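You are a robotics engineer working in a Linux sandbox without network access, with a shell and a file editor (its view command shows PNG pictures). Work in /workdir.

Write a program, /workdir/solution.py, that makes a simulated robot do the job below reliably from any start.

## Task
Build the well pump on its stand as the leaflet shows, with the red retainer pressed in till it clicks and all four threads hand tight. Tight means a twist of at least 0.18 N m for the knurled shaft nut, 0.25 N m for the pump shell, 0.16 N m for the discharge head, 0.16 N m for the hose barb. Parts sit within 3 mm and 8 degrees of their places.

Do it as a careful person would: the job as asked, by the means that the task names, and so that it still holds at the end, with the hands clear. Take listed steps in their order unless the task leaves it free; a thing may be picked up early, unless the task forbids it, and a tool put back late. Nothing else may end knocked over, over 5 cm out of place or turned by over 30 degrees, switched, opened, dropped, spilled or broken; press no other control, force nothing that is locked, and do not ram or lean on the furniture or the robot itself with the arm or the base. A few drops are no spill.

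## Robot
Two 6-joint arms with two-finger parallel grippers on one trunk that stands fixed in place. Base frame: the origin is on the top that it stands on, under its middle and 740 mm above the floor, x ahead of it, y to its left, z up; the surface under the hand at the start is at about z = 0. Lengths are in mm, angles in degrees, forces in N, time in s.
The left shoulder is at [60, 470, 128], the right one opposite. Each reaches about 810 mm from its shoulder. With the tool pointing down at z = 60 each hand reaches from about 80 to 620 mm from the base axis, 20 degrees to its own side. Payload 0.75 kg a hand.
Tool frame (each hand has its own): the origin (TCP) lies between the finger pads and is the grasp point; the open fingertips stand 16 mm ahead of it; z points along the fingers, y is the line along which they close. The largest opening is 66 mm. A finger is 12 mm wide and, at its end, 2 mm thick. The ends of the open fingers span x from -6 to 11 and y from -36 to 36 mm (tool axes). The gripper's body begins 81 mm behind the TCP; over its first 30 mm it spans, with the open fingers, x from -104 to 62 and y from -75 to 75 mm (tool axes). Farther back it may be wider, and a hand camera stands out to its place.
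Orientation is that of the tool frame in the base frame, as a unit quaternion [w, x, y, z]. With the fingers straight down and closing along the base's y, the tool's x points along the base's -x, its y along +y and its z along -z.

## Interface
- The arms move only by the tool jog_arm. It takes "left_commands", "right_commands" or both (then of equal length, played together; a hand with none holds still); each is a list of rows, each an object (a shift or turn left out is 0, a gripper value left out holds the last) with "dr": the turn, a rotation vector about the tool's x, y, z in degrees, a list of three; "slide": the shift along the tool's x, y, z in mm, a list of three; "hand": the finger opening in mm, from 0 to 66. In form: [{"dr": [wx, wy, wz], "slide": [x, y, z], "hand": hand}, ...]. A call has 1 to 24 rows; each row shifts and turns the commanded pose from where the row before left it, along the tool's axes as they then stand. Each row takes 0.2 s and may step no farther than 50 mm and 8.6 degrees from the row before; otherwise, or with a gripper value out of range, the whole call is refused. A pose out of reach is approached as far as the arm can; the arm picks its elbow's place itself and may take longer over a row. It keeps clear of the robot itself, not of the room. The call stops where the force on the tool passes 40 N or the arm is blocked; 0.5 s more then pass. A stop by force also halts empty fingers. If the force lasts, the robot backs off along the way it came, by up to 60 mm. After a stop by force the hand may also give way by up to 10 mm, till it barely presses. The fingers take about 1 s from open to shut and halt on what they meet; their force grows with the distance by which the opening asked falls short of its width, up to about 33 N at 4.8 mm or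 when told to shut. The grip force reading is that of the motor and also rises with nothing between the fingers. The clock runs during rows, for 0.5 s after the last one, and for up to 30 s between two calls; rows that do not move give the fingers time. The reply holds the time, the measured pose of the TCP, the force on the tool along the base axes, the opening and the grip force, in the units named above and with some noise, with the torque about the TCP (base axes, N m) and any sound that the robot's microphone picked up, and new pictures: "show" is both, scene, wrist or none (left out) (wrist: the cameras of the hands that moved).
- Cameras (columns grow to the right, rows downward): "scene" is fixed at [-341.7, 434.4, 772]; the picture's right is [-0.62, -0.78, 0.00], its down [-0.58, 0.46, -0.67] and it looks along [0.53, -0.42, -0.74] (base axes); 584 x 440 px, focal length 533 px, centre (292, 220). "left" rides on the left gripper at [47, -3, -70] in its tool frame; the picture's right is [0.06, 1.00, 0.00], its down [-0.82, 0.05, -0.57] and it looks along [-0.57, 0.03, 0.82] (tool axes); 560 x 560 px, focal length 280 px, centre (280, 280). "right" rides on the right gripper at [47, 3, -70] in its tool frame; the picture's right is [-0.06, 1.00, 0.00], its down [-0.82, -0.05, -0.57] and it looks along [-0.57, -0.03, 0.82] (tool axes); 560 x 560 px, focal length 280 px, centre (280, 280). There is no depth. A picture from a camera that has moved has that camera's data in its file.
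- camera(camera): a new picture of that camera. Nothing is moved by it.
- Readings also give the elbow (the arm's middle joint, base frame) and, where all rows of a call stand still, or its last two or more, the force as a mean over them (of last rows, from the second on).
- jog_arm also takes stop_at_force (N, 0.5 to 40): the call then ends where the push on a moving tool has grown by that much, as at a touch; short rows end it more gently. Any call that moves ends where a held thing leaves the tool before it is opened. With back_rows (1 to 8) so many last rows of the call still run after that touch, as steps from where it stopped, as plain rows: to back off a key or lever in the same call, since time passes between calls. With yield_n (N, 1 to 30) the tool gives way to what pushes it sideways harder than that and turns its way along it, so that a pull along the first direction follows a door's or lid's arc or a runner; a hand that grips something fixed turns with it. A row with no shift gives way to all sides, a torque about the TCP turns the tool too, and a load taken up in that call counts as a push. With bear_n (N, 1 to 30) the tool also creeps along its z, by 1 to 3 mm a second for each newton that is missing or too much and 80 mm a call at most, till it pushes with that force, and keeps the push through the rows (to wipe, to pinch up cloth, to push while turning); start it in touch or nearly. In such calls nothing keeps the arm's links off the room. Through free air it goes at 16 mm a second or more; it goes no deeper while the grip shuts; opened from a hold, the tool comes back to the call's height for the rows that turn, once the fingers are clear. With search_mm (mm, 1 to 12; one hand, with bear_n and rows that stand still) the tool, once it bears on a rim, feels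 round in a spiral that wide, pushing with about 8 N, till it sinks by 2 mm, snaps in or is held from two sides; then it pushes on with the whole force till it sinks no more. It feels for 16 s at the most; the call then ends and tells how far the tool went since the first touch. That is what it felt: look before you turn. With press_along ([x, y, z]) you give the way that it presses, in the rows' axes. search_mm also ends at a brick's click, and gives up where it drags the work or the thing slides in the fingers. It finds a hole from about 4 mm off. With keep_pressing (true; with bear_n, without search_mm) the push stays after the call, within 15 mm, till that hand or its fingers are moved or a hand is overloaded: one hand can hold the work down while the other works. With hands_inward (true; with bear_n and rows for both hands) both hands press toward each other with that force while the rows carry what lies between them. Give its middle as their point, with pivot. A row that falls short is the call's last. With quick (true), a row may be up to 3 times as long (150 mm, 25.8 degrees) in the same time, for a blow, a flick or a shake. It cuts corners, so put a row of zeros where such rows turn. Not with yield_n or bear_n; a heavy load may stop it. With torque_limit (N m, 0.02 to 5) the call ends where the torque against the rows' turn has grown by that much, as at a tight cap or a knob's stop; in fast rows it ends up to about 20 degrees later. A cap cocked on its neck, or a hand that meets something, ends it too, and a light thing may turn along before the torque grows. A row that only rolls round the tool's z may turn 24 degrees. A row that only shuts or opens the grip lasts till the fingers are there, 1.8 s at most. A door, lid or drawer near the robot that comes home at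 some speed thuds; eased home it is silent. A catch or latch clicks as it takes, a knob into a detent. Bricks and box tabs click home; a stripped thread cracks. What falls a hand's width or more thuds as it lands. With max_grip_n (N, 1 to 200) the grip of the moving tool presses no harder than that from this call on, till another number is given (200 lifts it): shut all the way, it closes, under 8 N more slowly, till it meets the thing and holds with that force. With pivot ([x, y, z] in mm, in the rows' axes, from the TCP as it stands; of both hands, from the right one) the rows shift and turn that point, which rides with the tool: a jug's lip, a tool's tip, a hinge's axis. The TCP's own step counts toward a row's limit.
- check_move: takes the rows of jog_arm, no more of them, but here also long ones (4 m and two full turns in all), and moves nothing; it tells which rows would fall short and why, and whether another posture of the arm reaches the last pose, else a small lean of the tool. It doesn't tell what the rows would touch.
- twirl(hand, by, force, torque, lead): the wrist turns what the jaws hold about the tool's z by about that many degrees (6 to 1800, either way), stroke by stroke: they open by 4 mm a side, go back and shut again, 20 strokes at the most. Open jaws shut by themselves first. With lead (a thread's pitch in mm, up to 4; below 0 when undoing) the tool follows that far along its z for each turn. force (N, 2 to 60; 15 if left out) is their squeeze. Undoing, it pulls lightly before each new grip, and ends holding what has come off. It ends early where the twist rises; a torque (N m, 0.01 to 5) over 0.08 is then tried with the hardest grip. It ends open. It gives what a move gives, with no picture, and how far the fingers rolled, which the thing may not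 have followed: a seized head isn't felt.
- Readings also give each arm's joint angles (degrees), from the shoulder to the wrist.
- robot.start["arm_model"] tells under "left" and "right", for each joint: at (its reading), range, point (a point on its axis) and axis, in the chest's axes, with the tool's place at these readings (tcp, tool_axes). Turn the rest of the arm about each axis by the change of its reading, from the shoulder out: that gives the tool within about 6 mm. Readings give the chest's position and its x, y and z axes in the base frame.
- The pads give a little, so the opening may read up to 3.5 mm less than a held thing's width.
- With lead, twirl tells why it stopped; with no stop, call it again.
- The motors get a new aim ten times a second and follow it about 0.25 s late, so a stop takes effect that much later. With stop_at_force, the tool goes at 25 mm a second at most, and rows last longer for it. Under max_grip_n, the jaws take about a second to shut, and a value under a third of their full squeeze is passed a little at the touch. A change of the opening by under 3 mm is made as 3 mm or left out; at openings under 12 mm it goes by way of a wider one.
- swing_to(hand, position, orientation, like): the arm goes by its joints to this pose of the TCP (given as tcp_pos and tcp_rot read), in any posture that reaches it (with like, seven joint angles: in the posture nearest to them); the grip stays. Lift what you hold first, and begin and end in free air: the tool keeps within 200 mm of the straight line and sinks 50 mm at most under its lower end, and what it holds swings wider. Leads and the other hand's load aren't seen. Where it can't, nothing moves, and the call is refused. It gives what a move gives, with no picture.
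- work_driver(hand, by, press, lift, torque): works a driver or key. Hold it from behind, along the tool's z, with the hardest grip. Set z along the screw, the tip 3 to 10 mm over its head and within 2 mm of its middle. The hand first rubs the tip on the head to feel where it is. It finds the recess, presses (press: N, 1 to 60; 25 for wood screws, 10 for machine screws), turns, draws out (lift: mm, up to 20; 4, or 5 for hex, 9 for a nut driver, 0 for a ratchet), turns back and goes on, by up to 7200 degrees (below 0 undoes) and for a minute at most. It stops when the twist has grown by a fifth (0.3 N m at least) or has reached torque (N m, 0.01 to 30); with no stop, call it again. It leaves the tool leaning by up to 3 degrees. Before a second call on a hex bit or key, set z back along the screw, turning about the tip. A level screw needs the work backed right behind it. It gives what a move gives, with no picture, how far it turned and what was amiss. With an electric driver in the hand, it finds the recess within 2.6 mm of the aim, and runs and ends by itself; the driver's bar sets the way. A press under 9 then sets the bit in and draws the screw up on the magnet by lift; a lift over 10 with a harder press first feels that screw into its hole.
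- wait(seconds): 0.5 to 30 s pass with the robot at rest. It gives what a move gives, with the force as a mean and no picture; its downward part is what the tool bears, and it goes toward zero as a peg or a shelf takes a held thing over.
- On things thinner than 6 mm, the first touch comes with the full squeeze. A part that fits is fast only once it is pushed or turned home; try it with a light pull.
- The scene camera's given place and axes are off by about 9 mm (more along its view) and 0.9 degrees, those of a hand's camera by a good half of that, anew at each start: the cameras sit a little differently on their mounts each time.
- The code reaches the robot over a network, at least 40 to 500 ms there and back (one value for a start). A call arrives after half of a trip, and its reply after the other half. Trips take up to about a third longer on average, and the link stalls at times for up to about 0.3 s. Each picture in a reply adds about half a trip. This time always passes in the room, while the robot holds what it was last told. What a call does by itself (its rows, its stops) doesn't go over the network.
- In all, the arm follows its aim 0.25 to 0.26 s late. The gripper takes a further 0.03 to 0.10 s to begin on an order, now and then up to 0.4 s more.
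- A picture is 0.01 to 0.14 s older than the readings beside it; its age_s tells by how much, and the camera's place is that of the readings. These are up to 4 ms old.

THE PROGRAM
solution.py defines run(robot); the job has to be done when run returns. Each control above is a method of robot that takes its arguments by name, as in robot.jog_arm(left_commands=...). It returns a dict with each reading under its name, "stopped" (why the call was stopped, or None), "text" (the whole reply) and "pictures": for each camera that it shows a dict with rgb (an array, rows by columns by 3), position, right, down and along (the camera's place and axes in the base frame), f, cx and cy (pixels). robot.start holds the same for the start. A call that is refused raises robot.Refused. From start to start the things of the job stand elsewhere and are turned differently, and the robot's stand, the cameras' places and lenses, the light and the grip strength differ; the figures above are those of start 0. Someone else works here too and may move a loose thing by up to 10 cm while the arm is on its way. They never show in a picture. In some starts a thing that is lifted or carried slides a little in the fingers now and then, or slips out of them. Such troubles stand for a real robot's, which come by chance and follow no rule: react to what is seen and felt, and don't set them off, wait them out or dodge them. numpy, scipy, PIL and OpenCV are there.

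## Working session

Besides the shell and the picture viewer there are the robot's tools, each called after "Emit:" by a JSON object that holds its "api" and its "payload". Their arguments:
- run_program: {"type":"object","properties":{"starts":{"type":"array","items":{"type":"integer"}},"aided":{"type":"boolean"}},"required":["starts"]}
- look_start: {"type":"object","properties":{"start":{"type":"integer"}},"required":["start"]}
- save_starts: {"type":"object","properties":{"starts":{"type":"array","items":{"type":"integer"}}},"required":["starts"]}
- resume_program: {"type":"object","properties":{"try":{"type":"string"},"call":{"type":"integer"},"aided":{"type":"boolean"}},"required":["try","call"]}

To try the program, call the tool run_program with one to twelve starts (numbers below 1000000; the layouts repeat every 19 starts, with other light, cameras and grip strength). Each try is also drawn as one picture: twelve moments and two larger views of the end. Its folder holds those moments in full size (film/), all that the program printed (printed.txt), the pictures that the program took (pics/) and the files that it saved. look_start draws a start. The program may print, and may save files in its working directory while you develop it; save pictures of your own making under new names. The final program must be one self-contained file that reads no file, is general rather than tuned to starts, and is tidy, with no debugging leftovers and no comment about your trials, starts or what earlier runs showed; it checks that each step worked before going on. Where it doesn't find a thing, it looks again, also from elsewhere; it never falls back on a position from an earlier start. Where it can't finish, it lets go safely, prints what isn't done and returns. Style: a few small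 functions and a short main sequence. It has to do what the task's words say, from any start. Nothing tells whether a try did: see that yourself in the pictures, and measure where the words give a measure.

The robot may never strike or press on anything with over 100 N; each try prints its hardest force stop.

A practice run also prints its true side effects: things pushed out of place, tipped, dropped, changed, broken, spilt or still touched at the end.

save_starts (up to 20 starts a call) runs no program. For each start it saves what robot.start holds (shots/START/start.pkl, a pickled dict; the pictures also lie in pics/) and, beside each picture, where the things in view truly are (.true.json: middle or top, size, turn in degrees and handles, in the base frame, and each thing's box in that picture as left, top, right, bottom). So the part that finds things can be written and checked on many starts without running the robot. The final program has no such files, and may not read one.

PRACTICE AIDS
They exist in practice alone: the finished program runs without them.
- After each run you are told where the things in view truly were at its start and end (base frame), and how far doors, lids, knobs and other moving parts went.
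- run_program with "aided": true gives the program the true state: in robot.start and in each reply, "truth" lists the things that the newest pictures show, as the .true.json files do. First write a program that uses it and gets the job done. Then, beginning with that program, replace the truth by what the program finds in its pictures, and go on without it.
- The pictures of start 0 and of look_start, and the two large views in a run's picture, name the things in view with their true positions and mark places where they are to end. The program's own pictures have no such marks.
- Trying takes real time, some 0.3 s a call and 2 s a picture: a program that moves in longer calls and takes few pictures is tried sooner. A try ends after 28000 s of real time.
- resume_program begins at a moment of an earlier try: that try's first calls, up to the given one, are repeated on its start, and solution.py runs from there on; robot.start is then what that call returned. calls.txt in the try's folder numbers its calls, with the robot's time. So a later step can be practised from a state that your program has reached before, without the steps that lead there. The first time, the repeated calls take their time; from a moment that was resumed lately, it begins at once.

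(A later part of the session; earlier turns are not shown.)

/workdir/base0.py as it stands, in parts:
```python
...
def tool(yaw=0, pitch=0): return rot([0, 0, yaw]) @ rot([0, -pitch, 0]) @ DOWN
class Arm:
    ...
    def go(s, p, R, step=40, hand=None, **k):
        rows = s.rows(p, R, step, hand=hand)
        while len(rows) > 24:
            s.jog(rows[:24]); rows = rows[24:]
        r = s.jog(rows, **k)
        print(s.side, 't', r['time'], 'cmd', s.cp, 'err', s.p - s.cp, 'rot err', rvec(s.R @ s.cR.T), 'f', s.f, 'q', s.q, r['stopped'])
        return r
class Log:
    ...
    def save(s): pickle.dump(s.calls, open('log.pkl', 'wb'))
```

```bash
cd /workdir; ls runs/*/ | tail -12; cut -c1-170 $(ls -d runs/* | tail -1)/printed.txt | sed 's/left t //; s/rot err/r/; s/None//; s/  */ /g'
```

```text
pics
printed.txt
solution.py

runs/003_start0/:
calls.txt
film
film.png
log.pkl
pics
printed.txt
solution.py
right t 1.8 cmd [ 300. -200. 300.] err [ 0.3 1.2 -1. ] r [ 0. -0.1 -0.1] f [2.4 3.5 2.1] q [ 48.5 2.2 0. 73.6 -0.1 104.1 48.6] 
right t 3.9 cmd [ 195. -236. 280.] err [ 2.1 -0.7 1.8] r [ 0.4 -0.2 -0.7] f [2.2 2.2 1.7] q [ 59.5 -16.3 0. 96.9 0. 98.9 0.3] 
6.1 cmd [195. 100. 280.] err [ 0.7 0.3 -2.6] r [ 0.7 -0.2 0.7] f [-1.7 3.3 -1.3] q [ 70.1 8.2 0. 70.2 -0.4 102.2 10.6] 
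7.5 cmd [195. -36. 260.] err [ 0.8 21.1 0.7] r [ 0.8 -0.4 1.9] f [-0.2 1.5 0.4] q [ 74.6 43.8 0. 14.7 -0.7 122.3 6.1] 
9.1 cmd [195. 114. 260.] err [-3.9 16.3 -3.5] r [ 1. -0.4 1.6] f [ 1. -2.9 0.8] q [69.3 1.6 0. 82.7 -0.7 96.5 0.8] 
10.5 cmd [195. -36. 260.] err [ 1.1 22.7 -1.5] r [ 0.8 -0.4 1.4] f [-0.9 5.2 -3.4] q [ 74.5 40.1 0. 22.3 -0.7 118.3 5.6] 
12.0 cmd [195. 114. 260.] err [-5.6 15.2 -2.9] r [ 0.8 -0.4 1.6] f [ 1. -4.1 1.5] q [69.6 1.7 0. 82.4 -0.7 96.6 1. ] 
13.4 cmd [195. -36. 260.] err [ 2.7 21.8 -2.7] r [ 0.8 -0.4 1.3] f [-1.4 4.6 -3.3] q [ 74.4 40.6 0. 21.5 -0.7 118.6 5.4] 
14.8 cmd [195. 114. 260.] err [-3.8 17.2 -0.7] r [ 0.8 -0.4 1.6] f [ 0.8 -3.4 1.5] q [69.2 1.5 0. 82.3 -0.7 96.9 0.7] 
16.4 cmd [195. -36. 260.] err [ 1.6 20.4 -1. ] r [ 0.8 -0.4 1.5] f [-0.3 2.7 -0.6] q [ 74.5 43.2 0. 16.1 -0.7 121.4 5.6] 
17.9 cmd [195. 114. 260.] err [-4.3 16.3 -0.9] r [ 0.8 -0.4 1.7] f [ 0.7 -3.6 1.4] q [69.3 1.6 0. 82.2 -0.7 96.9 0.8] 
19.4 cmd [195. -36. 260.] err [ 2.5 21.9 -0.9] r [ 0.8 -0.4 1.3] f [-1.4 3.3 -2.5] q [ 74.4 41.5 0. 19.4 -0.7 119.8 5.4] 
20.2 cmd [196.5 -36. 260. ] err [ 1.4 20.6 -0.5] r [ 0.7 -0.4 1.5] f [-0.8 3.8 -1.4] q [ 74.4 42.9 0. 16.6 -0.7 121.1 5.4] 
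21.0 cmd [198. -36. 260.] err [ 0. 20.6 0.3] r [ 0.6 -0.4 1.5] f [-1.6 2.7 -0.4] q [ 74.4 43.3 0. 15.6 -0.7 121.6 5.4] 
21.7 cmd [199.5 -36. 260. ] err [-1.4 20.2 -0.1] r [ 0.6 -0.4 1.5] f [-0.5 1.7 -1.3] q [ 74.4 44. 0. 14.5 -0.7 122.1 5.4] 
22.5 cmd [201. -36. 260.] err [-2.8 19.5 -1.5] r [ 0.6 -0.4 1.5] f [-0.2 -1.8 -0.3] q [ 74.4 43.9 0. 15. -0.7 121.7 5.4] 
23.2 cmd [202.5 -36. 260. ] err [-2.9 19.1 -4.2] r [ 0.9 -0.3 1.4] f [-0.2 -1.8 1.6] q [ 74.2 43.9 0. 15.7 -0.7 121.3 5.3] 
24.0 cmd [204. -36. 260.] err [-2.4 19.5 -4.5] r [ 0.9 -0.3 1.4] f [ 0.6 -1.3 0.4] q [ 74. 43.8 0. 15.7 -0.7 121.2 5.1] 
24.8 cmd [202.5 -36. 260. ] err [-0.7 18.5 -9.2] r [ 1.4 -0.3 1.4] f [ 1.2 -3.3 0.8] q [ 74. 43.8 0. 16.7 -0.7 120.7 5.1] 
25.5 cmd [201. -36. 260.] err [ 0.2 20.2 -3.1] r [ 1. -0.4 1.5] f [-0.8 1.4 -0.4] q [ 74. 43.9 0. 15.2 -0.7 121.6 5.1] 
26.3 cmd [199.5 -36. 260. ] err [ 1.8 20.5 -2.1] r [ 0.7 -0.5 1.5] f [-0.2 0.6 -0.3] q [ 74. 43.9 0. 15.1 -0.7 121.7 5.1] 
27.0 cmd [198. -36. 260.] err [ 2.9 20.2 -0.8] r [ 0.6 -0.4 1.5] f [-0.4 1.3 -0.2] q [ 74.1 44.5 0. 13.6 -0.7 122.4 5.1] 
27.8 cmd [196.5 -36. 260. ] err [ 2.5 20.1 -0.9] r [ 0.7 -0.5 1.5] f [0.1 1.6 0.3] q [ 74.3 44.5 0. 13.5 -0.7 122.5 5.3] 
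28.5 cmd [195. -36. 260.] err [ 2.9 19.7 -1.1] r [ 0.7 -0.5 1.5] f [-0.1 -0.4 0.2] q [ 74.4 44.3 0. 13.9 -0.7 122.3 5.5] 
29.3 cmd [193.5 -36. 260. ] err [ 3.7 18.9 -2.3] r [ 0.7 -0.5 1.5] f [ 0.9 -1.5 0.9] q [ 74.5 44.2 0. 14.4 -0.7 121.9 5.6] 
30.0 cmd [192. -36. 260.] err [ 3.2 16.9 -11.2] r [ 1.7 -0.2 1.4] f [ 0.7 -4. 0.8] q [ 74.8 43.8 0. 17.2 -0.7 120.6 5.9] 
30.8 cmd [190.5 -36. 260. ] err [ 3. 17.4 -10.9] r [ 1.8 -0.2 1.4] f [-0.4 -0.5 -1.6] q [ 75. 43.4 0. 17.9 -0.7 120.4 6.1] 
31.5 cmd [189. -36. 260.] err [ 2.5 16.2 -11.2] r [ 1.6 -0.3 1.4] f [ 1. -4.2 1.4] q [ 75.2 42.9 0. 19. -0.7 119.6 6.3] 
32.3 cmd [187.5 -36. 260. ] err [ 2.6 18.1 -3.9] r [ 1. -0.4 1.5] f [-0.3 2.3 -1.1] q [ 75.3 42.5 0. 18.1 -0.7 120.3 6.4] 
33.0 cmd [186. -36. 260.] err [ 2.1 16.7 -5.3] r [ 1.1 -0.4 1.4] f [ 0.6 -2.7 2.6] q [ 75.6 42.6 0. 18.3 -0.7 120.1 6.6] 
34.0 cmd [187.5 -36. 260. ] err [ 0.7 16.3 -10.6] r [ 1.6 -0.3 1.3] f [ 1.4 -2.8 1.1] q [ 75.6 42.4 0. 19.9 -0.7 119.3 6.6] 
34.7 cmd [189. -36. 260.] err [ -0.8 16.6 -10.4] r [ 1.7 -0.2 1.4] f [ 0.1 -1. -1.6] q [ 75.6 42.3 0. 19.9 -0.7 119.3 6.6] 
35.5 cmd [190.5 -36. 260. ] err [-2.8 18.5 -0. ] r [ 0.8 -0.5 1.5] f [-0.8 3.1 -1.4] q [ 75.6 42.5 0. 17.3 -0.7 120.8 6.6] 
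36.2 cmd [192. -36. 260.] err [-3.2 18.9 0.3] r [ 0.6 -0.6 1.5] f [-0.7 -0.3 -0.4] q [ 75.4 42.8 0. 16.6 -0.7 121.1 6.5] 
37.0 cmd [193.5 -36. 260. ] err [-2.3 17.7 -3.4] r [ 0.8 -0.4 1.5] f [ 0.7 -3. 1.3] q [ 75.2 42.9 0. 17.4 -0.7 120.5 6.3] 
37.7 cmd [195. -36. 260.] err [-3.3 19.1 -0.3] r [ 0.6 -0.6 1.5] f [-2.3 3.6 0.3] q [ 75.1 42.9 0. 16.6 -0.7 121.1 6.2] 
38.5 cmd [195. -34.5 260. ] err [-1.5 15.5 -9.5] r [ 1.5 -0.3 1.4] f [ 0.3 -4.2 1.5] q [ 75. 43. 0. 18.4 -0.7 120. 6.1] 
39.2 cmd [195. -33. 260.] err [ -1.8 15.2 -10.2] r [ 1.5 -0.2 1.4] f [ 0.5 -5.5 1.2] q [ 75. 42. 0. 20.5 -0.7 119. 6.1] 
40.0 cmd [195. -31.5 260. ] err [ -1.8 14.1 -10.2] r [ 1.5 -0.2 1.4] f [ 2.1 -6.2 1.1] q [ 75. 41.2 0. 22.1 -0.7 118.3 6.1] 
40.9 cmd [195. -30. 260.] err [ -1.4 14.9 -10.1] r [ 1.5 -0.2 1.4] f [ 1.4 -6.6 2.5] q [ 74.9 39.8 0. 24.8 -0.7 117. 6. ] 
41.6 cmd [195. -28.5 260. ] err [ -1.7 14.9 -10.5] r [ 1.5 -0.2 1.4] f [ 0.6 -6.7 2.2] q [ 74.8 38.5 0. 27.2 -0.7 115.8 6. ] 
42.4 cmd [195. -27. 260.] err [-1.7 14.8 -9.5] r [ 1.5 -0.2 1.4] f [ 1.8 -6.5 3.4] q [ 74.8 38. 0. 27.9 -0.7 115.6 6. ] 
43.1 cmd [195. -28.5 260. ] err [-2.1 17.2 -5.8] r [ 1.5 -0.3 1.6] f [-0.8 3.5 -2.3] q [ 74.8 37.9 0. 27.2 -0.7 116.2 6. ] 
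43.9 cmd [195. -30. 260.] err [-1.8 18.8 -1.7] r [ 0.9 -0.3 1.6] f [-1. 5. -2.9] q [ 74.8 37.9 0. 26.4 -0.7 116.4 6. ] 
44.6 cmd [195. -31.5 260. ] err [-1.5 18.9 -0.7] r [ 0.8 -0.5 1.6] f [-2.2 4.9 -2.3] q [ 74.8 39.1 0. 23.9 -0.7 117.6 6. ] 
45.4 cmd [195. -33. 260.] err [-1.4 19.9 -0.1] r [ 0.7 -0.5 1.6] f [-0.7 5.3 -3.2] q [ 74.8 39.5 0. 23. -0.7 118. 6. ] 
46.1 cmd [195. -34.5 260. ] err [-1.1 19.1 0.3] r [ 0.8 -0.5 1.6] f [-0.9 4.8 -2.5] q [ 74.8 41.8 0. 18.6 -0.7 120.2 6. ] 
46.9 cmd [195. -36. 260.] err [-0.7 20. -0.7] r [ 0.8 -0.5 1.6] f [-1.5 3.8 -1.7] q [ 74.8 42.4 0. 17.8 -0.7 120.5 6. ] 
47.6 cmd [195. -37.5 260. ] err [-0.2 20.1 -1.4] r [ 0.7 -0.5 1.6] f [-1.2 1.6 0. ] q [ 74.8 44. 0. 14.6 -0.7 121.9 6. ] 
48.4 cmd [195. -39. 260.] err [-0.3 21. -2. ] r [ 0.7 -0.5 1.6] f [-1.4 1.7 -0.7] q [ 74.8 44.3 0. 14.2 -0.7 122. 6. ] 
49.1 cmd [195. -40.5 260. ] err [-0.3 22.4 -2. ] r [ 0.7 -0.5 1.6] f [-0.7 2.2 0.5] q [ 74.8 44.3 0. 14.1 -0.7 122. 6. ] 
49.9 cmd [195. -42. 260.] err [-0.3 24.2 -1.7] r [ 0.7 -0.5 1.6] f [-0.4 2.1 1.1] q [ 74.8 44.3 0. 14.1 -0.7 122.1 6. ] 
50.7 cmd [195. -43.5 260. ] err [-0.3 25.6 -1.7] r [ 0.7 -0.5 1.6] f [-0.3 1.6 0.5] q [ 74.8 44.4 0. 14. -0.7 122.1 6. ] 
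51.4 cmd [195. -45. 260.] err [-0.3 27.1 -1.8] r [ 0.7 -0.5 1.6] f [-0.1 1.7 0.3] q [ 74.8 44.4 0. 14. -0.7 122.1 6. ] 
52.2 cmd [195. -43.5 260. ] err [-0.3 25.5 -1.8] r [ 0.7 -0.5 1.6] f [ 0. 2.4 -0.2] q [ 74.8 44.4 0. 14. -0.7 122.1 6. ] 
52.9 cmd [195. -42. 260.] err [ 0.3 22.5 -12.6] r [ 1.6 -0.3 1.6] f [ 1.7 -4.5 1.6] q [ 74.8 42.9 0. 19.3 -0.7 119.3 6. ] 
53.7 cmd [195. -40.5 260. ] err [ 0.1 21.7 -12.3] r [ 1.7 -0.2 1.6] f [ 0.7 -5.6 1.6] q [ 74.8 42.1 0. 20.8 -0.7 118.7 6. ] 
54.4 cmd [195. -39. 260.] err [ -0.2 22.4 -12.2] r [ 1.6 -0.3 1.6] f [ 1.8 -7.3 2. ] q [ 74.8 40.3 0. 24.3 -0.7 117. 6. ] 
55.2 cmd [195. -37.5 260. ] err [ -0.6 21.9 -11.9] r [ 1.6 -0.3 1.6] f [ 1.3 -5.1 2.1] q [ 74.8 39.5 0. 25.6 -0.7 116.4 6. ] 
55.9 cmd [195. -36. 260.] err [ -1.2 22.5 -12.1] r [ 1.5 -0.3 1.4] f [ 1.1 -7.1 3.2] q [ 74.8 37.9 0. 28.6 -0.7 114.9 6. ] 
56.7 cmd [195. -36. 261.5] err [ -1.5 23.9 -11.2] r [ 1.6 -0.3 1.4] f [-0.5 1.2 -2.1] q [ 74.8 37.9 0. 28.2 -0.7 115.5 6. ] 
57.5 cmd [195. -36. 263.] err [-2. 25.3 -3.8] r [ 0.8 -0.4 1.6] f [-1.7 5.3 -2.1] q [ 74.8 37.8 0. 26.4 -0.7 116.5 6. ] 
58.2 cmd [195. -36. 264.5] err [-2.1 25.9 -2.6] r [ 0.8 -0.5 1.6] f [-1.1 5. -2.7] q [ 74.8 37.9 0. 25.6 -0.7 117. 6. ] 
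59.0 cmd [195. -36. 266.] err [-2.3 26.4 -2.2] r [ 0.8 -0.5 1.6] f [-1.2 4.7 -2.5] q [ 74.8 38.2 0. 24.8 -0.7 117.6 6. ] 
59.7 cmd [195. -36. 267.5] err [-2. 25.7 -2. ] r [ 0.8 -0.5 1.6] f [-1.7 5.1 -2.2] q [ 74.8 39.7 0. 21.5 -0.7 119.3 6. ] 
60.5 cmd [195. -36. 269.] err [-2.1 25.5 -2. ] r [ 0.8 -0.5 1.6] f [-1.2 4.1 -2.5] q [ 74.8 40.5 0. 19.7 -0.7 120.4 6. ] 
61.2 cmd [195. -36. 267.5] err [-1.5 23. -9.1] r [ 1.3 -0.3 1.6] f [ 1.6 -4. 1. ] q [ 74.8 40.7 0. 21.1 -0.7 119.4 6. ] 
62.0 cmd [195. -36. 266.] err [ -0.7 21.8 -12.7] r [ 1.7 -0.2 1.6] f [ 1.6 -6.1 2.2] q [ 74.8 40.7 0. 22.3 -0.7 118.6 6. ] 
62.7 cmd [195. -36. 264.5] err [ -1.2 22.5 -12.4] r [ 1.6 -0.3 1.6] f [ 1.8 -6.6 3.2] q [ 74.8 39.4 0. 24.9 -0.7 117.2 6. ] 
63.5 cmd [195. -36. 263.] err [ -0.9 21.9 -11.9] r [ 1.5 -0.3 1.6] f [ 0.3 -6.8 1.6] q [ 74.8 39.4 0. 25.2 -0.7 116.9 6. ] 
64.4 cmd [195. -36. 261.5] err [ -0.9 22.6 -12.2] r [ 1.6 -0.3 1.6] f [ 2.2 -6.5 2.1] q [ 74.8 38.5 0. 27.3 -0.7 115.8 6. ] 
65.2 cmd [195. -36. 260.] err [ -1. 22.7 -11.9] r [ 1.6 -0.3 1.4] f [ 1.6 -6.3 2.9] q [ 74.8 38.1 0. 28.3 -0.7 115.1 6. ] 
65.9 cmd [195. -36. 258.5] err [ -1. 22.3 -12.1] r [ 1.6 -0.3 1.4] f [ 1.2 -7.2 2.7] q [ 74.8 37.9 0. 29. -0.7 114.6 6. ] 
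66.7 cmd [195. -36. 257.] err [ -0.9 22.5 -12. ] r [ 1.6 -0.3 1.4] f [ 1.6 -4.9 1.3] q [ 74.8 37.6 0. 29.8 -0.7 114.1 6. ] 
67.4 cmd [195. -36. 255.5] err [ -0.7 21.7 -11.8] r [ 1.6 -0.3 1.4] f [ 2.1 -7.4 2.8] q [ 74.8 37.6 0. 30.1 -0.7 113.9 6. ] 
68.2 cmd [195. -36. 254.] err [ -0.8 22.4 -11.9] r [ 1.6 -0.3 1.4] f [ 2.3 -7.1 2.9] q [ 74.8 37. 0. 31.5 -0.7 113. 6. ] 
68.9 cmd [195. -36. 252.5] err [ -0.7 21.9 -11.4] r [ 1.6 -0.3 1.4] f [ 3. -7.2 3.1] q [ 74.8 36.9 0. 31.9 -0.7 112.7 6. ] 
69.7 cmd [195. -36. 251.] err [ -0.9 22.4 -12.1] r [ 1.6 -0.3 1.4] f [ 1.3 -6.6 2.8] q [ 74.8 36.4 0. 33.3 -0.7 111.9 6. ] 
70.4 cmd [195. -36. 252.5] err [ -1. 23.4 -13.5] r [ 1.8 -0.3 1.4] f [ 0.1 0.6 -1. ] q [ 74.8 36.3 0. 33.4 -0.7 112.1 6. ] 
71.2 cmd [195. -36. 254.] err [ -1.3 24. -11.1] r [ 1.6 -0.3 1.4] f [-0.4 1.4 -1.6] q [ 74.8 36.3 0. 32.6 -0.7 112.6 6. ] 
71.9 cmd [195. -36. 255.5] err [ -1.2 24.1 -10.5] r [ 1.5 -0.3 1.4] f [-0.2 -1.7 0.5] q [ 74.8 36.3 0. 32.2 -0.7 112.9 6. ] 
72.7 cmd [195. -36. 257.] err [-1.7 25.4 -6. ] r [ 1.1 -0.5 1.4] f [-1.9 4.1 -2.6] q [ 74.8 36.3 0. 31. -0.7 113.7 6. ] 
73.4 cmd [195. -36. 258.5] err [-1.7 26. -2.6] r [ 0.7 -0.5 1.6] f [-2.6 5.8 -2.8] q [ 74.8 36.4 0. 29.8 -0.7 114.4 6. ] 
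74.2 cmd [195. -36. 260.] err [-1.8 26.1 -2.4] r [ 0.6 -0.6 1.6] f [-1.5 5.6 -3.7] q [ 74.8 36.7 0. 28.8 -0.7 115.1 6. ] 
74.9 cmd [195. -36. 260.] err [-1.8 26. -2.3] r [ 0.6 -0.6 1.6] f [-0.6 5.9 -3.6] q [ 74.8 36.7 0. 28.8 -0.7 115.1 6. ] 
78.2 cmd [195. -36. 260.] err [-1.7 25.9 -2.3] r [ 0.6 -0.6 1.6] f [-1.4 4.6 -2.7] q [ 74.8 36.7 0. 28.7 -0.7 115.1 6. ] 
81.6 cmd [195. -36. 260.] err [-1.7 25.7 -2.3] r [ 0.6 -0.6 1.6] f [-0.7 4.7 -2.3] q [ 74.8 36.8 0. 28.6 -0.7 115.1 6. ] 
```

```bash
cd /workdir
cat > kin.py <<'EOF'
import numpy as np
from scipy.spatial.transform import Rotation as Rot
np.set_printoptions(precision=2, suppress=True, linewidth=200)
def rot(v): return Rot.from_rotvec(np.radians(np.asarray(v, float))).as_matrix()
def rvec(R): return np.degrees(Rot.from_matrix(R).as_rotvec())
def quat2R(q): return Rot.from_quat([q[1], q[2], q[3], q[0]]).as_matrix()
J=[0,1,3,4,5,6]
class Kin:
    def __init__(s, start, side):
        m=start['arm_model'][side]
        s.q0=np.array(m['at'])[J]; s.pt=np.array(m['point'])[J]+[0,0,128]; s.ax=np.array(m['axis'])[J]
        s.ax/=np.linalg.norm(s.ax,axis=1)[:,None]
        s.tcp=np.array(m['tcp'])+[0,0,128]; s.R0=Rot.from_matrix(np.array(m['tool_axes']).T).as_matrix(); s.rng=np.array(m['range'])[J]
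    def fk(s,q,full=False):
        R=np.eye(3);t=np.zeros(3);P=[];A=[]
        for i in range(6):
            P.append(R@s.pt[i]+t);A.append(R@s.ax[i])
            Ri=rot(s.ax[i]*(q[i]-s.q0[i])); t=t+R@(s.pt[i]-Ri@s.pt[i]); R=R@Ri
        p=R@s.tcp+t
        if full: return p,R@s.R0,np.array(P),np.array(A)
        return p,R@s.R0
    def ik(s,p,R,q):
        q=np.array(q,float)
        for _ in range(30):
            p1,R1,P,A=s.fk(q,True)
            Jm=np.vstack([np.cross(A,p1-P).T*np.pi/180,A.T])
            e=np.r_[p-p1,rvec(R@R1.T)]
            d=np.linalg.solve(Jm.T@Jm+1e-4*np.eye(6),Jm.T@e); q+=d*min(1,15/max(1e-9,abs(d).max()))
            if abs(d).max()<1e-4:break
        return q
EOF
python3 -c "
from kin import *
import pickle
L=pickle.load(open('runs/003_start0/log.pkl','rb'))
for side in ['left','right']:
    k=Kin(L[0][2],side)
    print(np.linalg.norm(np.diff(np.vstack([k.pt,k.tcp]),axis=0),axis=1))
    E=[]
    for n,a,r in L:
        p,R=k.fk(np.array(r[side+'_joint angles'])[J]); E.append(np.r_[p-r[side+'_tcp_pos'],rvec(R@quat2R(r[side+'_tcp_rot']).T)])
    print(np.mean(E,0),np.std(E,0))
"
cat base0.py > solution.py; cat >> solution.py <<'EOF'
def run(robot):
    robot = Log(robot)
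    import builtins; builtins_print = print
    a = Arm(robot, 'right'); b = Arm(robot, 'left')
    rng = np.random.default_rng(1)
    def T(yaw, pitch, roll=0): return tool(yaw, pitch) @ rot([0, 0, roll])
    a.go([280, -200, 300], tool(0))
    a.go([150, -300, 280], tool(60))
    b.go([200, 250, 250], tool(0))
    for p, o in [([200, 250, 200], (0, 0)), ([100, 250, 200], (0, 0)), ([100, 250, 120], (-30, 0)), ([20, 280, 120], (-30, 0)), ([150, 300, 100], (-60, 0)),
                 ([150, 300, 100], (-60, 30)), ([150, 200, 100], (-60, 45)), ([150, 200, 150], (-90, 20)), ([180, 200, 200], (-120, 0)), ([200, 150, 220], (-70, 0)),
                 ([180, 100, 220], (-70, 20, 30)), ([180, 100, 220], (-70, 20, -30)), ([180, 50, 230], (-70, 45)), ([190, -20, 230], (-70, 45)), ([190, -20, 230], (-45, 45)), ([190, -20, 230], (-100, 45)),
                 ([190, -20, 230], (-70, 20)), ([190, 20, 220], (-70, 0)), ([190, 80, 220], (-70, 0)), ([180, 80, 120], (-70, 45)), ([180, 60, 100], (-70, 60)), ([100, 200, 260], (-30, -10)), ([200, 300, 260], (30, -10))]:
        b.go(p, T(*o), show='wrist')
    c = np.array([190, -20, 230.]); R = T(-72, 45)
    b.go([190, 200, 260], R); b.go(c, R)
    for ax in range(3):
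        d = np.eye(3)[ax]
        for s in [1]*4 + [-1]*8 + [1]*4:
            b.go(b.cp + 3 * s * d, R)
    b.go([190, 250, 260], tool(-30))
    for p, o in [([150, -300, 280], (30, 0)), ([100, -250, 250], (0, 0)), ([50, -250, 200], (30, 0)), ([50, -250, 120], (60, 0)), ([50, -250, 120], (60, 30)), ([100, -180, 150], (60, 45)),
                 ([120, -150, 230], (90, 20)), ([150, -120, 240], (70, 0)), ([150, -120, 240], (70, 20, 30)), ([150, -120, 240], (70, 20, -30)), ([180, -60, 240], (70, 45)),
                 ([180, -60, 240], (45, 45)), ([180, -60, 240], (100, 45)), ([190, -40, 240], (70, 0)), ([190, -40, 240], (0, 0)), ([190, -40, 330], (70, 0)), ([190, -40, 330], (120, 0)), ([190, -100, 300], (160, 0)), ([190, -200, 280], (90, -10))]:
        a.go(p, T(*o), show='wrist')
    robot.save()
    print('\n' * 3000)
EOF
```

```text
[ 48.   305.92 200.07  99.96 104.82  95.01]
[-0.14 -0.12  0.06 -0.01  0.02 -0.  ] [0.22 0.17 0.31 0.07 0.04 0.05]
[ 48.   305.86 200.06  99.99 104.74  95.03]
[-0.08 -0.11 -0.16 -0.    0.01 -0.01] [0.16 0.16 0.22 0.05 0.03 0.05]
```

Emit:
{"api": "run_program", "payload": {"starts": [0,15]}}

```text
start 0: the program ran to its end; ended at 116 s after 96 calls; force stops 1, the hardest at 45 N; side effects: none; picture: runs/004_start0/film.png
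truly, at the start (base frame, mm): pump stand middle [195.0, -36.0, 93.0], turned -82.0 degrees; impeller middle [95.0, 284.0, 18.0], turned 66.0 degrees; diffuser middle [243.0, 352.0, 17.0], turned 162.0 degrees; impeller middle [97.0, 215.0, 18.0], turned -90.0 degrees; diffuser middle [247.0, 215.0, 19.0], turned -90.0 degrees; impeller middle [114.0, 119.0, 18.0], turned 12.0 degrees; diffuser middle [247.0, 133.0, 19.0], turned -90.0 degrees; impeller middle [29.0, 321.0, 18.0], turned -173.0 degrees; diffuser middle [173.0, 297.0, 19.0], turned -90.0 degrees; impeller middle [23.0, 215.0, 18.0], turned -90.0 degrees; diffuser middle [173.0, 215.0, 19.0], turned -90.0 degrees; inlet screen middle [61.0, -181.0, 21.0], turned -61.0 degrees; bearing sleeve middle [173.0, 160.0, 14.0], turned 19.0 degrees; valve poppet middle [129.0, -181.0, 29.0], turned -89.0 degrees; knurled shaft nut middle [-12.0, 127.0, 14.0], turned 169.0 degrees; pump shell middle [220.0, -269.0, 86.0], turned -89.0 degrees
truly, at the end (base frame, mm): pump stand middle [195.0, -36.0, 93.0], turned -82.0 degrees; impeller middle [95.0, 284.0, 18.0], turned 66.0 degrees; diffuser middle [243.0, 352.0, 17.0], turned 162.0 degrees; impeller middle [97.0, 215.0, 18.0], turned -90.0 degrees; diffuser middle [247.0, 215.0, 19.0], turned -90.0 degrees; impeller middle [66.0, 80.0, 15.0], turned 22.0 degrees; diffuser middle [247.0, 133.0, 19.0], turned -90.0 degrees; impeller middle [29.0, 321.0, 18.0], turned -173.0 degrees; diffuser middle [173.0, 297.0, 19.0], turned -90.0 degrees; impeller middle [23.0, 215.0, 18.0], turned -90.0 degrees; diffuser middle [173.0, 215.0, 19.0], turned -90.0 degrees; inlet screen middle [61.0, -181.0, 21.0], turned -61.0 degrees; bearing sleeve middle [173.0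, 160.0, 14.0], turned 19.0 degrees; valve poppet middle [129.0, -181.0, 29.0], turned -89.0 degrees; knurled shaft nut middle [-12.0, 128.0, 14.0], turned 169.0 degrees; pump shell middle [220.0, -269.0, 86.0], turned -89.0 degrees

start 15: the program ran to its end; ended at 125 s after 96 calls; force stops 0; side effects: none; picture: runs/004_start15/film.png
truly, at the start (base frame, mm): pump stand middle [185.0, -7.0, 93.0], turned -6.0 degrees; impeller middle [111.0, 297.0, 18.0], turned 95.0 degrees; diffuser middle [247.0, 297.0, 19.0], turned -90.0 degrees; impeller middle [97.0, 215.0, 18.0], turned -90.0 degrees; diffuser middle [247.0, 215.0, 19.0], turned -90.0 degrees; impeller middle [75.0, 150.0, 18.0], turned 168.0 degrees; diffuser middle [259.0, 120.0, 19.0], turned -39.0 degrees; impeller middle [38.0, 284.0, 18.0], turned 117.0 degrees; diffuser middle [173.0, 297.0, 19.0], turned -90.0 degrees; impeller middle [23.0, 215.0, 18.0], turned -90.0 degrees; diffuser middle [173.0, 215.0, 19.0], turned -90.0 degrees; inlet screen middle [20.0, -204.0, 21.0], turned -95.0 degrees; bearing sleeve middle [173.0, 133.0, 14.0], turned -90.0 degrees; valve poppet middle [135.0, -180.0, 29.0], turned -90.0 degrees; knurled shaft nut middle [-9.0, 120.0, 14.0], turned -1.0 degrees; pump shell middle [225.0, -270.0, 86.0], turned -90.0 degrees
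truly, at the end (base frame, mm): pump stand middle [192.0, -57.0, 93.0], turned -39.0 degrees; impeller middle [111.0, 297.0, 18.0], turned 95.0 degrees; diffuser middle [247.0, 297.0, 19.0], turned -90.0 degrees; impeller middle [97.0, 215.0, 18.0], turned -90.0 degrees; diffuser middle [247.0, 215.0, 19.0], turned -90.0 degrees; impeller middle [75.0, 150.0, 18.0], turned 168.0 degrees; diffuser middle [259.0, 120.0, 19.0], turned -39.0 degrees; impeller middle [38.0, 284.0, 18.0], turned 117.0 degrees; diffuser middle [173.0, 297.0, 19.0], turned -90.0 degrees; impeller middle [23.0, 215.0, 18.0], turned -90.0 degrees; diffuser middle [173.0, 215.0, 19.0], turned -90.0 degrees; inlet screen middle [19.0, -207.0, 21.0], turned -95.0 degrees; bearing sleeve middle [173.0, 133.0, 14.0], turned -90.0 degrees; valve poppet middle [134.0, -186.0, 29.0], turned -89.0 degrees; knurled shaft nut middle [-9.0, 120.0, 14.0], turned -1.0 degrees; pump shell middle [224.0, -274.0, 86.0], turned -90.0 degrees
```

```bash
cd /workdir; ls -d runs/*
```

```text
runs/002_start0
runs/003_start0
runs/004_start0
runs/004_start15
```

```bash
cd /workdir; for s in 0 15; do grep -v '^$' runs/004_start$s/printed.txt | grep -v None | cut -c1-400; done; grep -v '^$' runs/004_start15/printed.txt | sed -n 14,28p | sed 's/left t //; s/rot err/r/; s/None//; s/  */ /g'
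```

```text
left t 9.6 cmd [ 20. 280. 120.] err [ 43.4 -13.9  -2.8] rot err [ 0.8 -0.8  2.1] f [ 0.2 -0.7 -0.2] q [ 89.8 -25.    0.  136.1  -0.8  69.8  62.1] stopped in row 3 (left hand): the arm was blocked (upper arm on something outside); the commanded pose is now the measured one
left t 43.5 cmd [190. -20. 230.] err [-112.    23.6 -165.7] rot err [-25.6 -67.8 -72.5] f [-0.2 -2.8  2.8] q [ 73.9  19.8   0.  132.  -46.5 -50.6 -53.9] stopped in row 5 (left hand): the force on the tool passed its limit at 45 N (the readings are from after the stop); the commanded pose is now the measured one
left t 10.4 cmd [ 20. 280. 120.] err [ 41.3 -12.3  -2.7] rot err [ 1.  -0.7  1.9] f [-1.1  2.3 -0.9] q [ 90.3 -25.3   0.  136.3  -0.7  70.   62.4] stopped in row 3 (left hand): the arm was blocked (upper arm on something outside); the commanded pose is now the measured one
22.4 cmd [180. 100. 220.] err [ 43.2 -14.2 -4.3] r [ 1.6 -0. 1.9] f [ 0.5 -3.3 0.3] q [ 67.1 -1. 0. 95.6 -0.3 66.8 -31. ] 
24.7 cmd [180. 100. 220.] err [ 40.9 -14. -5.3] r [ 1.3 -0.1 0.5] f [ 1.5 -2.6 1. ] q [67.1 -1.2 0. 96.1 0.3 66.3 27.4] 
26.4 cmd [180. 50. 230.] err [ 44.7 -12.9 -7.1] r [1.2 0.3 2. ] f [ 0.6 -2.2 1.2] q [ 69.8 -5.1 0. 107.6 -2.5 34. 3.1] 
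27.5 cmd [190. -20. 230.] err [43.9 -9.1 -6.9] r [ 1.2 -0.4 1.3] f [-0.2 3.1 -1.5] q [71.9 6.8 0. 93.1 -4.7 36.3 5.6] 
28.9 cmd [190. -20. 230.] err [43.4 -9.5 -6.1] r [ 1.2 -0.5 1.1] f [-0.4 3.7 -0.2] q [ 80.1 10.7 0. 88. -34.3 48.8 51.1] 
31.0 cmd [190. -20. 230.] err [ 41.7 -10.3 -6. ] r [ 1.2 -0.2 1.2] f [-2. 2.5 -1.5] q [ 62.1 10.8 0. 87.5 33. 49.3 -51.3] 
32.7 cmd [190. -20. 230.] err [ 43.5 -10.4 -5.1] r [ 0.9 -0.2 1. ] f [-1.9 4.1 -1.6] q [71.3 21.5 0. 63.1 -1.2 76.3 2.3] 
34.1 cmd [190. 20. 220.] err [ 39.8 -13.3 -2.5] r [ 0.9 -0.2 0.9] f [-2.1 4.2 -1.2] q [ 70.1 30.1 0. 48.5 -0.5 102.2 0.9] 
35.2 cmd [190. 80. 220.] err [ 42.6 -16.1 -7.8] r [ 1.2 -0. 1.2] f [ 2.2 -4. 1.6] q [67.2 17.3 0. 69.9 -0.5 94.1 -1.7] 
37.1 cmd [180. 80. 120.] err [ 45.1 -11.2 -7.1] r [ 1.7 -0. 1.4] f [ 1.1 -3.2 -0.3] q [ 67.5 -1.7 0. 126.5 1.4 11.9 -2.7] 
38.3 cmd [180. 60. 100.] err [ 46. -10.9 2. ] r [ 0.5 -0.6 1.6] f [-0.1 -0.4 1.7] q [ 68.7 3.4 0. 134.1 2.2 -17.1 -2.6] 
39.1 cmd [100. 200. 260.] err [ 116.6 -136.1 -157.4] r [-48.1 -42.1 -31.8] f [-0.5 0.2 -1.2] q [ 70.2 -0.4 0. 133.6 24.8 -6.7 -21.6] 
41.7 cmd [200. 300. 260.] err [ 143.7 -197.5 -120.9] r [-49.1 -42. -31.5] f [-2.1 1.6 -0.6] q [ 39.1 3.7 0. 123.8 -89.2 -32.2 133.8] 
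45.4 cmd [190. 200. 260.] err [ 78.7 -152.4 -79.8] r [-49.1 -41.4 -31.3] f [-1.5 2.1 0.8] q [ 45.2 18.1 0. 127.7 -50.1 -77.2 -9.5] 
47.2 cmd [190. -20. 230.] err [-63.4 -76.1 29.7] r [-48.2 -41.8 -32.3] f [ 0.8 0.9 -1.8] q [ 77.1 14.8 0. 110.5 -24.6 -47.2 -16.1] 
```

View /workdir/runs/004_start15/film.png

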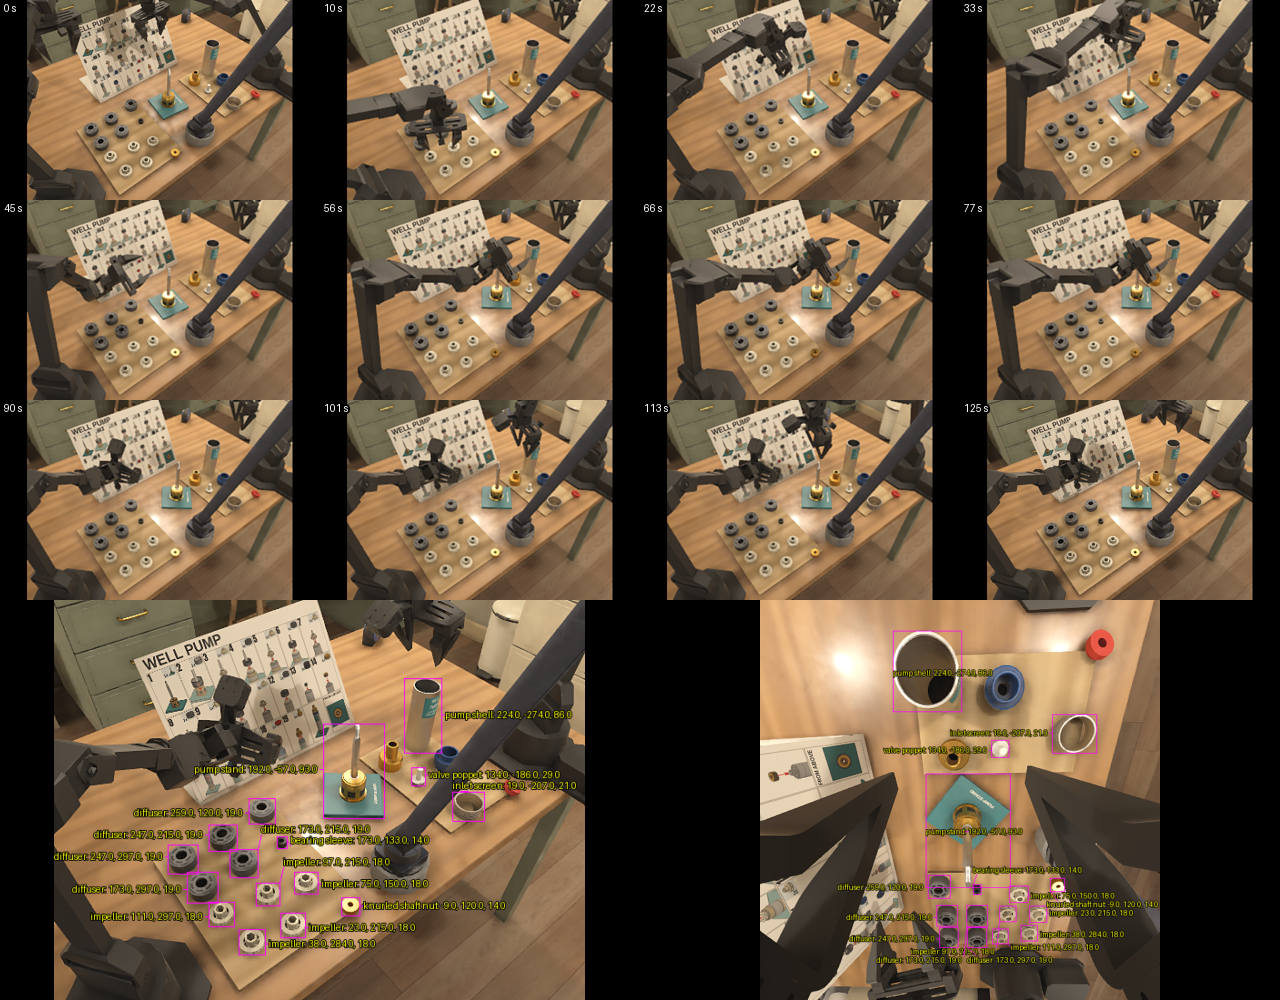

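```bash
cd /workdir; python3 -c "
import pickle
L=pickle.load(open('runs/004_start15/log.pkl','rb'))
for n,a,r in L:
    if r['time'] in (10.4,39.1):
        print({k:(len(v) if isinstance(v,list) else v) for k,v in a.items()}); print('\n'.join(l for l in r['text'].split('\n') if not l.startswith(('right_','chest'))))
        print([k for k in r if not k.startswith(('left_','right_'))])
"
cat > sfm.py <<'EOF'
import cv2, pickle, sys
from kin import *
from scipy.optimize import least_squares
from scipy.sparse import lil_matrix
def views(path,side,tmax=1e9):
    L=pickle.load(open(path,'rb')); V=[]
    for n,a,r in L:
        if side in r.get('pictures',{}) and r['time']<tmax:
            p=r['pictures'][side]
            V.append(dict(rgb=p['rgb'],c=np.array(p['position']),R=Rot.from_matrix(np.array([p['right'],p['down'],p['along']]).T).as_matrix(),f=p['f'],q=np.array(r[side+'_joint angles'])[J],p=np.array(r[side+'_tcp_pos']),Rt=quat2R(r[side+'_tcp_rot']),force=np.array(r[side+'_contact_force']),tq=np.array(r[side+'_ft_torque']),t=r['time']))
    return L,V
def tracks(V):
    med=np.max([cv2.GaussianBlur(v['rgb'].max(2),(0,0),2) for v in V],0)
    mask=cv2.erode((med>110).astype(np.uint8),np.ones((9,9)))
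    sift=cv2.SIFT_create(3000,contrastThreshold=0.015)
    F=[]
    for v in V:
        k,d=sift.detectAndCompute(cv2.cvtColor(v['rgb'],cv2.COLOR_RGB2GRAY),mask); F.append((np.array([x.pt for x in k])+0.5-0.25,d))
    par={}
    def find(x):
        while par.setdefault(x,x)!=x: x=par[x]
        return x
    bf=cv2.BFMatcher()
    for i in range(len(V)):
        for j in range(i):
            m=[(a.queryIdx,a.trainIdx) for a,b in bf.knnMatch(F[i][1],F[j][1],k=2) if a.distance<0.72*b.distance]
            if len(m)<15: continue
            m=np.array(m); x1=(F[i][0][m[:,0]]-280)/V[i]['f']; x2=(F[j][0][m[:,1]]-280)/V[j]['f']
            E,inl=cv2.findEssentialMat(x1,x2,np.eye(3),cv2.USAC_MAGSAC,0.999,1/280)
            if inl is None or inl.sum()<14: continue
            for a,b in m[inl.ravel()>0]: par[find((i,a))]=find((j,b))
    T={}
    for x in list(par): T.setdefault(find(x),[]).append(x)
    out=[]
    for t in T.values():
        if len(t)>=3 and len({i for i,_ in t})==len(t): out.append([(i,F[i][0][a]) for i,a in t])
    return out
def triang(t,C,R,f):
    A=np.zeros((3,3));b=np.zeros(3)
    for i,u in t:
        d=R[i]@np.r_[(u-280)/f,1]; d/=np.linalg.norm(d); M=np.eye(3)-np.outer(d,d); A+=M;b+=M@C[i]
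    return np.linalg.solve(A+1e-9*np.eye(3),b)
if __name__=='__main__':
  for s in (0,15):
    for side in ('left','right'):
        L,V=views(f'runs/004_start{s}/log.pkl',side,38.5 if side=='left' else 1e9)
        if side=='right' and s==15: V=V[1:]
        T=tracks(V); print(s,side,len(V),len(T),V[0]['f'])
        pickle.dump((V,T),open(f'tmp/tr{s}{side}.pkl','wb'))
EOF
time python3 sfm.py
```

```text
{'left_commands': 3, 'show': 'wrist'}
time: 10.4
left_tcp_pos: [61.3, 267.7, 117.3]
left_tcp_rot: [0.004, 0.243, 0.97, 0.01]
left_contact_force: [-1.1, 2.3, -0.9]
left_ft_torque: [0.05, -0.02, 0.03]
left_width: 66.0
left_grip_force: 0.0
left_joint angles: [90.3, -25.3, 0.0, 136.3, -0.7, 70.0, 62.4]
left_elbow: [60.2, 544.1, 425.0]
left joints allow a turn about the tool's z of: [230.0, -110.0]
the left upper arm leant on something, up to 49 N
hardest press of base, trunk or arm so far: 43 N
stops so far: 1
stopped in row 3 (left hand): the arm was blocked (upper arm on something outside); the commanded pose is now the measured one
['stopped', 'text', 'time', "left joints allow a turn about the tool's z of", 'the left upper arm leant on something, up to 49 N', 'chest position', 'chest axes', 'hardest press of base, trunk or arm so far', 'stops so far', 'stopped in row 3 (left hand)', 'pictures']
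{'left_commands': 10, 'show': 'wrist'}
time: 39.1
left_tcp_pos: [216.6, 63.9, 102.6]
left_tcp_rot: [0.37, 0.485, 0.752, -0.249]
left_contact_force: [-0.5, 0.2, -1.2]
left_ft_torque: [0.01, -0.03, -0.02]
left_width: 66.0
left_grip_force: 0.1
left_joint angles: [70.2, -0.4, 0.0, 133.6, 24.8, -6.7, -21.6]
left_elbow: [79.0, 416.0, 428.0]
left hand out of reach, approached as far as the arm can: row 1 (row 1: the arm can't take that pose from this posture; short by 4.0 mm and 1.0 degrees)
left joints allow a turn about the tool's z of: [160.0, -200.0]
hardest press of base, trunk or arm so far: 43 N
stops so far: 1
['stopped', 'text', 'time', 'left hand out of reach, approached as far as the arm can', "left joints allow a turn about the tool's z of", 'chest position', 'chest axes', 'hardest press of base, trunk or arm so far', 'stops so far', 'pictures']
0 left 24 579 280.3
0 right 20 505 280.3
15 left 22 377 280.3
15 right 19 736 280.3
real	0m32.955s
user	0m39.407s
sys	0m0.804s
```

```bash
cd /workdir; cat > ba.py <<'EOF'
from sfm import *
def ba(V,T,dist=True):
    n=len(V); C0=np.array([v['c'] for v in V]);R0=np.array([v['R'] for v in V]);f=V[0]['f']
    X=np.array([triang(t,C0,R0,f) for t in T])
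    ok=[k for k,t in enumerate(T) if all(((X[k]-C0[i])@R0[i])[2]>40 for i,_ in t) and np.linalg.norm(X[k])<3000]
    T=[T[k] for k in ok];X=X[ok]
    x=np.r_[np.zeros(6*n),0,0,X.ravel()]
    for rnd in range(4):
        ci=np.array([i for t in T for i,_ in t]);pi=np.array([k for k,t in enumerate(T) for _ in t]);uv=np.array([u for t in T for _,u in t])
        def res(x):
            d=x[:6*n].reshape(n,6);X=x[6*n+2:].reshape(-1,3)
            R=Rot.from_rotvec(np.radians(d[:,3:])).as_matrix()@R0
            Y=np.einsum('nji,nj->ni',R[ci],X[pi]-(C0+d[:,:3])[ci]); y=Y[:,:2]/Y[:,2:]
            r=(y*(f+x[6*n])*(1+x[6*n+1]*1e-2*(y**2).sum(1,keepdims=True))+280-uv)
            return np.r_[r.ravel(),(d*[.02,.02,.02,.02,.02,.02]).ravel()]
        S=lil_matrix((2*len(ci)+6*n,len(x)),dtype=int)
        for k in range(2):
            rows=2*np.arange(len(ci))+k
            for j in range(6):S[rows,6*ci+j]=1
            for j in range(3):S[rows,6*n+2+3*pi+j]=1
            S[rows,6*n]=1;S[rows,6*n+1]=1
        for j in range(6*n):S[2*len(ci)+j,j]=1
        from scipy.optimize._numdiff import approx_derivative,group_columns
        from scipy.sparse import diags,identity
        from scipy.sparse.linalg import spsolve
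        S=S.tocsr();g=group_columns(S)
        sc=[10,2,.7,.5][rnd]
        for it in range(12):
            r=res(x);Jm=approx_derivative(res,x,sparsity=(S,g),abs_step=1e-5,method='2-point')
            w=1/(1+(r/sc)**2); w[2*len(ci):]=1
            H=(Jm.T@diags(w)@Jm); H=H+diags(H.diagonal()*1e-6+1e-7)
            x=x-spsolve(H.tocsc(),Jm.T@(w*r))
        e=np.linalg.norm(res(x)[:2*len(ci)].reshape(-1,2),axis=1)
        if rnd<3:
            thr=[15,3,1.5][rnd];X=x[6*n+2:].reshape(-1,3);k=0;T2=[];X2=[]
            for t,xx in zip(T,X):
                t2=[o for o,ee in zip(t,e[k:k+len(t)]) if ee<thr];k+=len(t)
                if len(t2)>=3:T2.append(t2);X2.append(xx)
            T=T2;x=np.r_[x[:6*n+2],np.ravel(X2)]
    d=x[:6*n].reshape(n,6)
    print('pts',len(T),'med err',np.median(e),'df',x[6*n],'k1',x[6*n+1]*1e-2)
    return C0+d[:,:3],Rot.from_rotvec(np.radians(d[:,3:])).as_matrix()@R0,x[6*n+2:].reshape(-1,3),np.bincount(ci,minlength=n),T
if __name__=='__main__':
  for s in (0,15):
    for side in ('left','right'):
        V,T=pickle.load(open(f'tmp/tr{s}{side}.pkl','rb'))
        C,R,X,cnt,T=ba(V,T)
        print(cnt)
        pickle.dump((V,C,R,X,cnt,T),open(f'tmp/ba{s}{side}.pkl','wb'))
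        if s==0:
          for v,c,r,k in zip(V,C,R,cnt):
            if k>20: print(v['q'].round(0),(c-v['c']).round(1),rvec(r@v['R'].T).round(1))
EOF
time python3 ba.py
```

```text
pts 468 med err 0.19250728297796407 df 0.42490717225162133 k1 -0.0010464124864096346
[  8   4  14  53  48   8  11  61  36   9  93 108 101 159 126 110  62 105 126 122 153 101 155 138]
[ 80. -22. 133.  -1.  69.  51.] [-1.4 -3.4  4.3] [-1.  -1.  -2.3]
[ 90. -25. 136.  -1.  70.  62.] [-0.5 -4.8  2.5] [-1.2 -1.3 -2.4]
[ 70. -23. 152. -49.  12.  57.] [-3.1 -0.7 -4.1] [-0.4 -1.6 -2. ]
[ 59. -18. 127.  11.  54. -34.] [4.2 4.3 0.5] [-0.8 -1.2 -2. ]
[60.  4. 88. -1. 90. -8.] [1.7 2.  3.5] [-0.7 -0.9 -1.9]
[ 66.  -1.  96.  -0.  66. -31.] [5.2 2.8 1.7] [-0.6 -1.2 -1.8]
[66. -1. 96. -0. 66. 28.] [-3.   2.4  0.2] [-0.5 -1.7 -1.7]
[ 69.  -5. 108.  -2.  35.   3.] [-0.2  4.1 -3.2] [-0.3 -2.  -1.4]
[71.  7. 93. -5. 37.  5.] [ 0.2  4.6 -2.8] [-0.5 -2.  -1.4]
[ 79.  11.  88. -34.  49.  51.] [-4.1  1.8 -1.2] [-0.1 -1.8 -1.5]
[ 61.  11.  88.  32.  49. -51.] [ 5.1  4.4 -4. ] [-0.9 -1.8 -1.3]
[70. 22. 64. -1. 76.  2.] [1.2 3.6 1.6] [-0.7 -1.5 -1.5]
[ 69.  30.  50.  -1. 102.   1.] [1.5 1.5 5.1] [-1.  -1.  -1.5]
[67. 17. 70. -1. 94. -2.] [2.1 1.2 4.3] [-0.9 -0.9 -1.7]
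[ 67.  -1. 126.   2.  12.  -3.] [-1.7  2.  -3.4] [-0.5 -1.7 -2. ]
[ 68.   4. 134.   1. -17.  -1.] [-3.3  0.5 -6.3] [-0.5 -1.8 -1.9]
[ 69.  -1. 133.  45.  -4. -41.] [-3.1  1.3 -5. ] [-0.5 -1.8 -2. ]
[ 68.  -2. 133.  37.  -2. -29.] [-3.3  1.3 -5.5] [-0.5 -1.8 -1.9]
pts 415 med err 0.18579234718112203 df -0.22758880663465383 k1 -0.0006926987451885328
[ 76  93  37  98  33  77  82  66 100 124  97 100 141  38 107 132  88  70  18  63]
[ 56.  38.  33.   0. 110.  55.] [-5.3  1.   1.3] [-1.1  0.5 -2.3]
[ 62. -31. 109.  -0. 102.  32.] [-0.1 -0.5  0.5] [-0.8  0.4 -2.3]
[ 80. -26. 110.  -0.  95.  80.] [-2.3 -3.  -1.9] [-1.  -0.1 -2. ]
[ 92. -26. 120.  -1.  85.  63.] [ 0.6 -0.9  2.7] [-1.  -0.2 -2.4]
[ 92. -23. 133.  -1.  69.  33.] [ 0.8 -0.2  1.8] [-0.6 -0.4 -2.4]
[114. -37. 148. -31.  54.  70.] [ 2.7 -0.1 -1. ] [ 0.5  0.5 -2.7]
[100. -31. 146. -48.  39.  72.] [ 2.1  0.9 -1.2] [ 0.8  1.  -2.7]
[ 77. -20. 113.   4.  67. -14.] [ 2.2 -0.5 -1.2] [-0.1  1.  -2.3]
[76. -0. 88. -0. 92.  5.] [-0.2 -0.5  1.3] [-0.5 -0.2 -2.4]
[ 76. -12. 103.  -3.  70.  37.] [-1.  -1.  -0.6] [-0.6  0.8 -2.4]
[ 76. -12. 104.  -3.  69. -22.] [ 2.1  0.4 -0.3] [ 0.   1.1 -2.4]
[ 75. -13. 113.  -7.  35.   9.] [ 0.1  0.5 -2.4] [ 0.2  1.9 -1.9]
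[ 86.  -9. 110. -39.  49.  59.] [-0.6  0.5 -1.1] [ 0.9  1.  -2.7]
[ 62. -10. 110.  35.  48. -55.] [-0.2  2.6 -1.1] [-0.4  2.4 -1.3]
[72. 18. 63. -0. 98.  3.] [-0.9 -0.6  1.3] [-0.4 -0.1 -2.4]
[73. 19. 62. -0. 99. 73.] [-4.   0.5  1.3] [-1.3  0.2 -2.3]
[ 73.  30.  25.  -0. 125.   4.] [-0.7 -0.9  0.8] [-0.5 -0.1 -2.5]
[ 73.  31.  23.  -1. 126. -46.] [1.6 0.9 0.2] [-0.1  0.3 -2.5]
[ 67.  -5.  86.  -4. 108. -24.] [1.6 0.6 1.4] [-0.3 -0.2 -2.3]
pts 305 med err 0.21427737794621915 df -0.24492861432158616 k1 -0.0007290204714627309
[  3  18  24  74  81  36  43  41  31   8  70  75  80 120 101  88  37  84  66  89  35  40]
pts 660 med err 0.2245522377308605 df -0.13660530922451264 k1 -0.0004589354328027688
[140  77 141  73 101 151 151 185 212 250 180 212 102 174 188 172 150  37 105]
real	0m14.760s
user	0m14.161s
sys	0m0.792s
```

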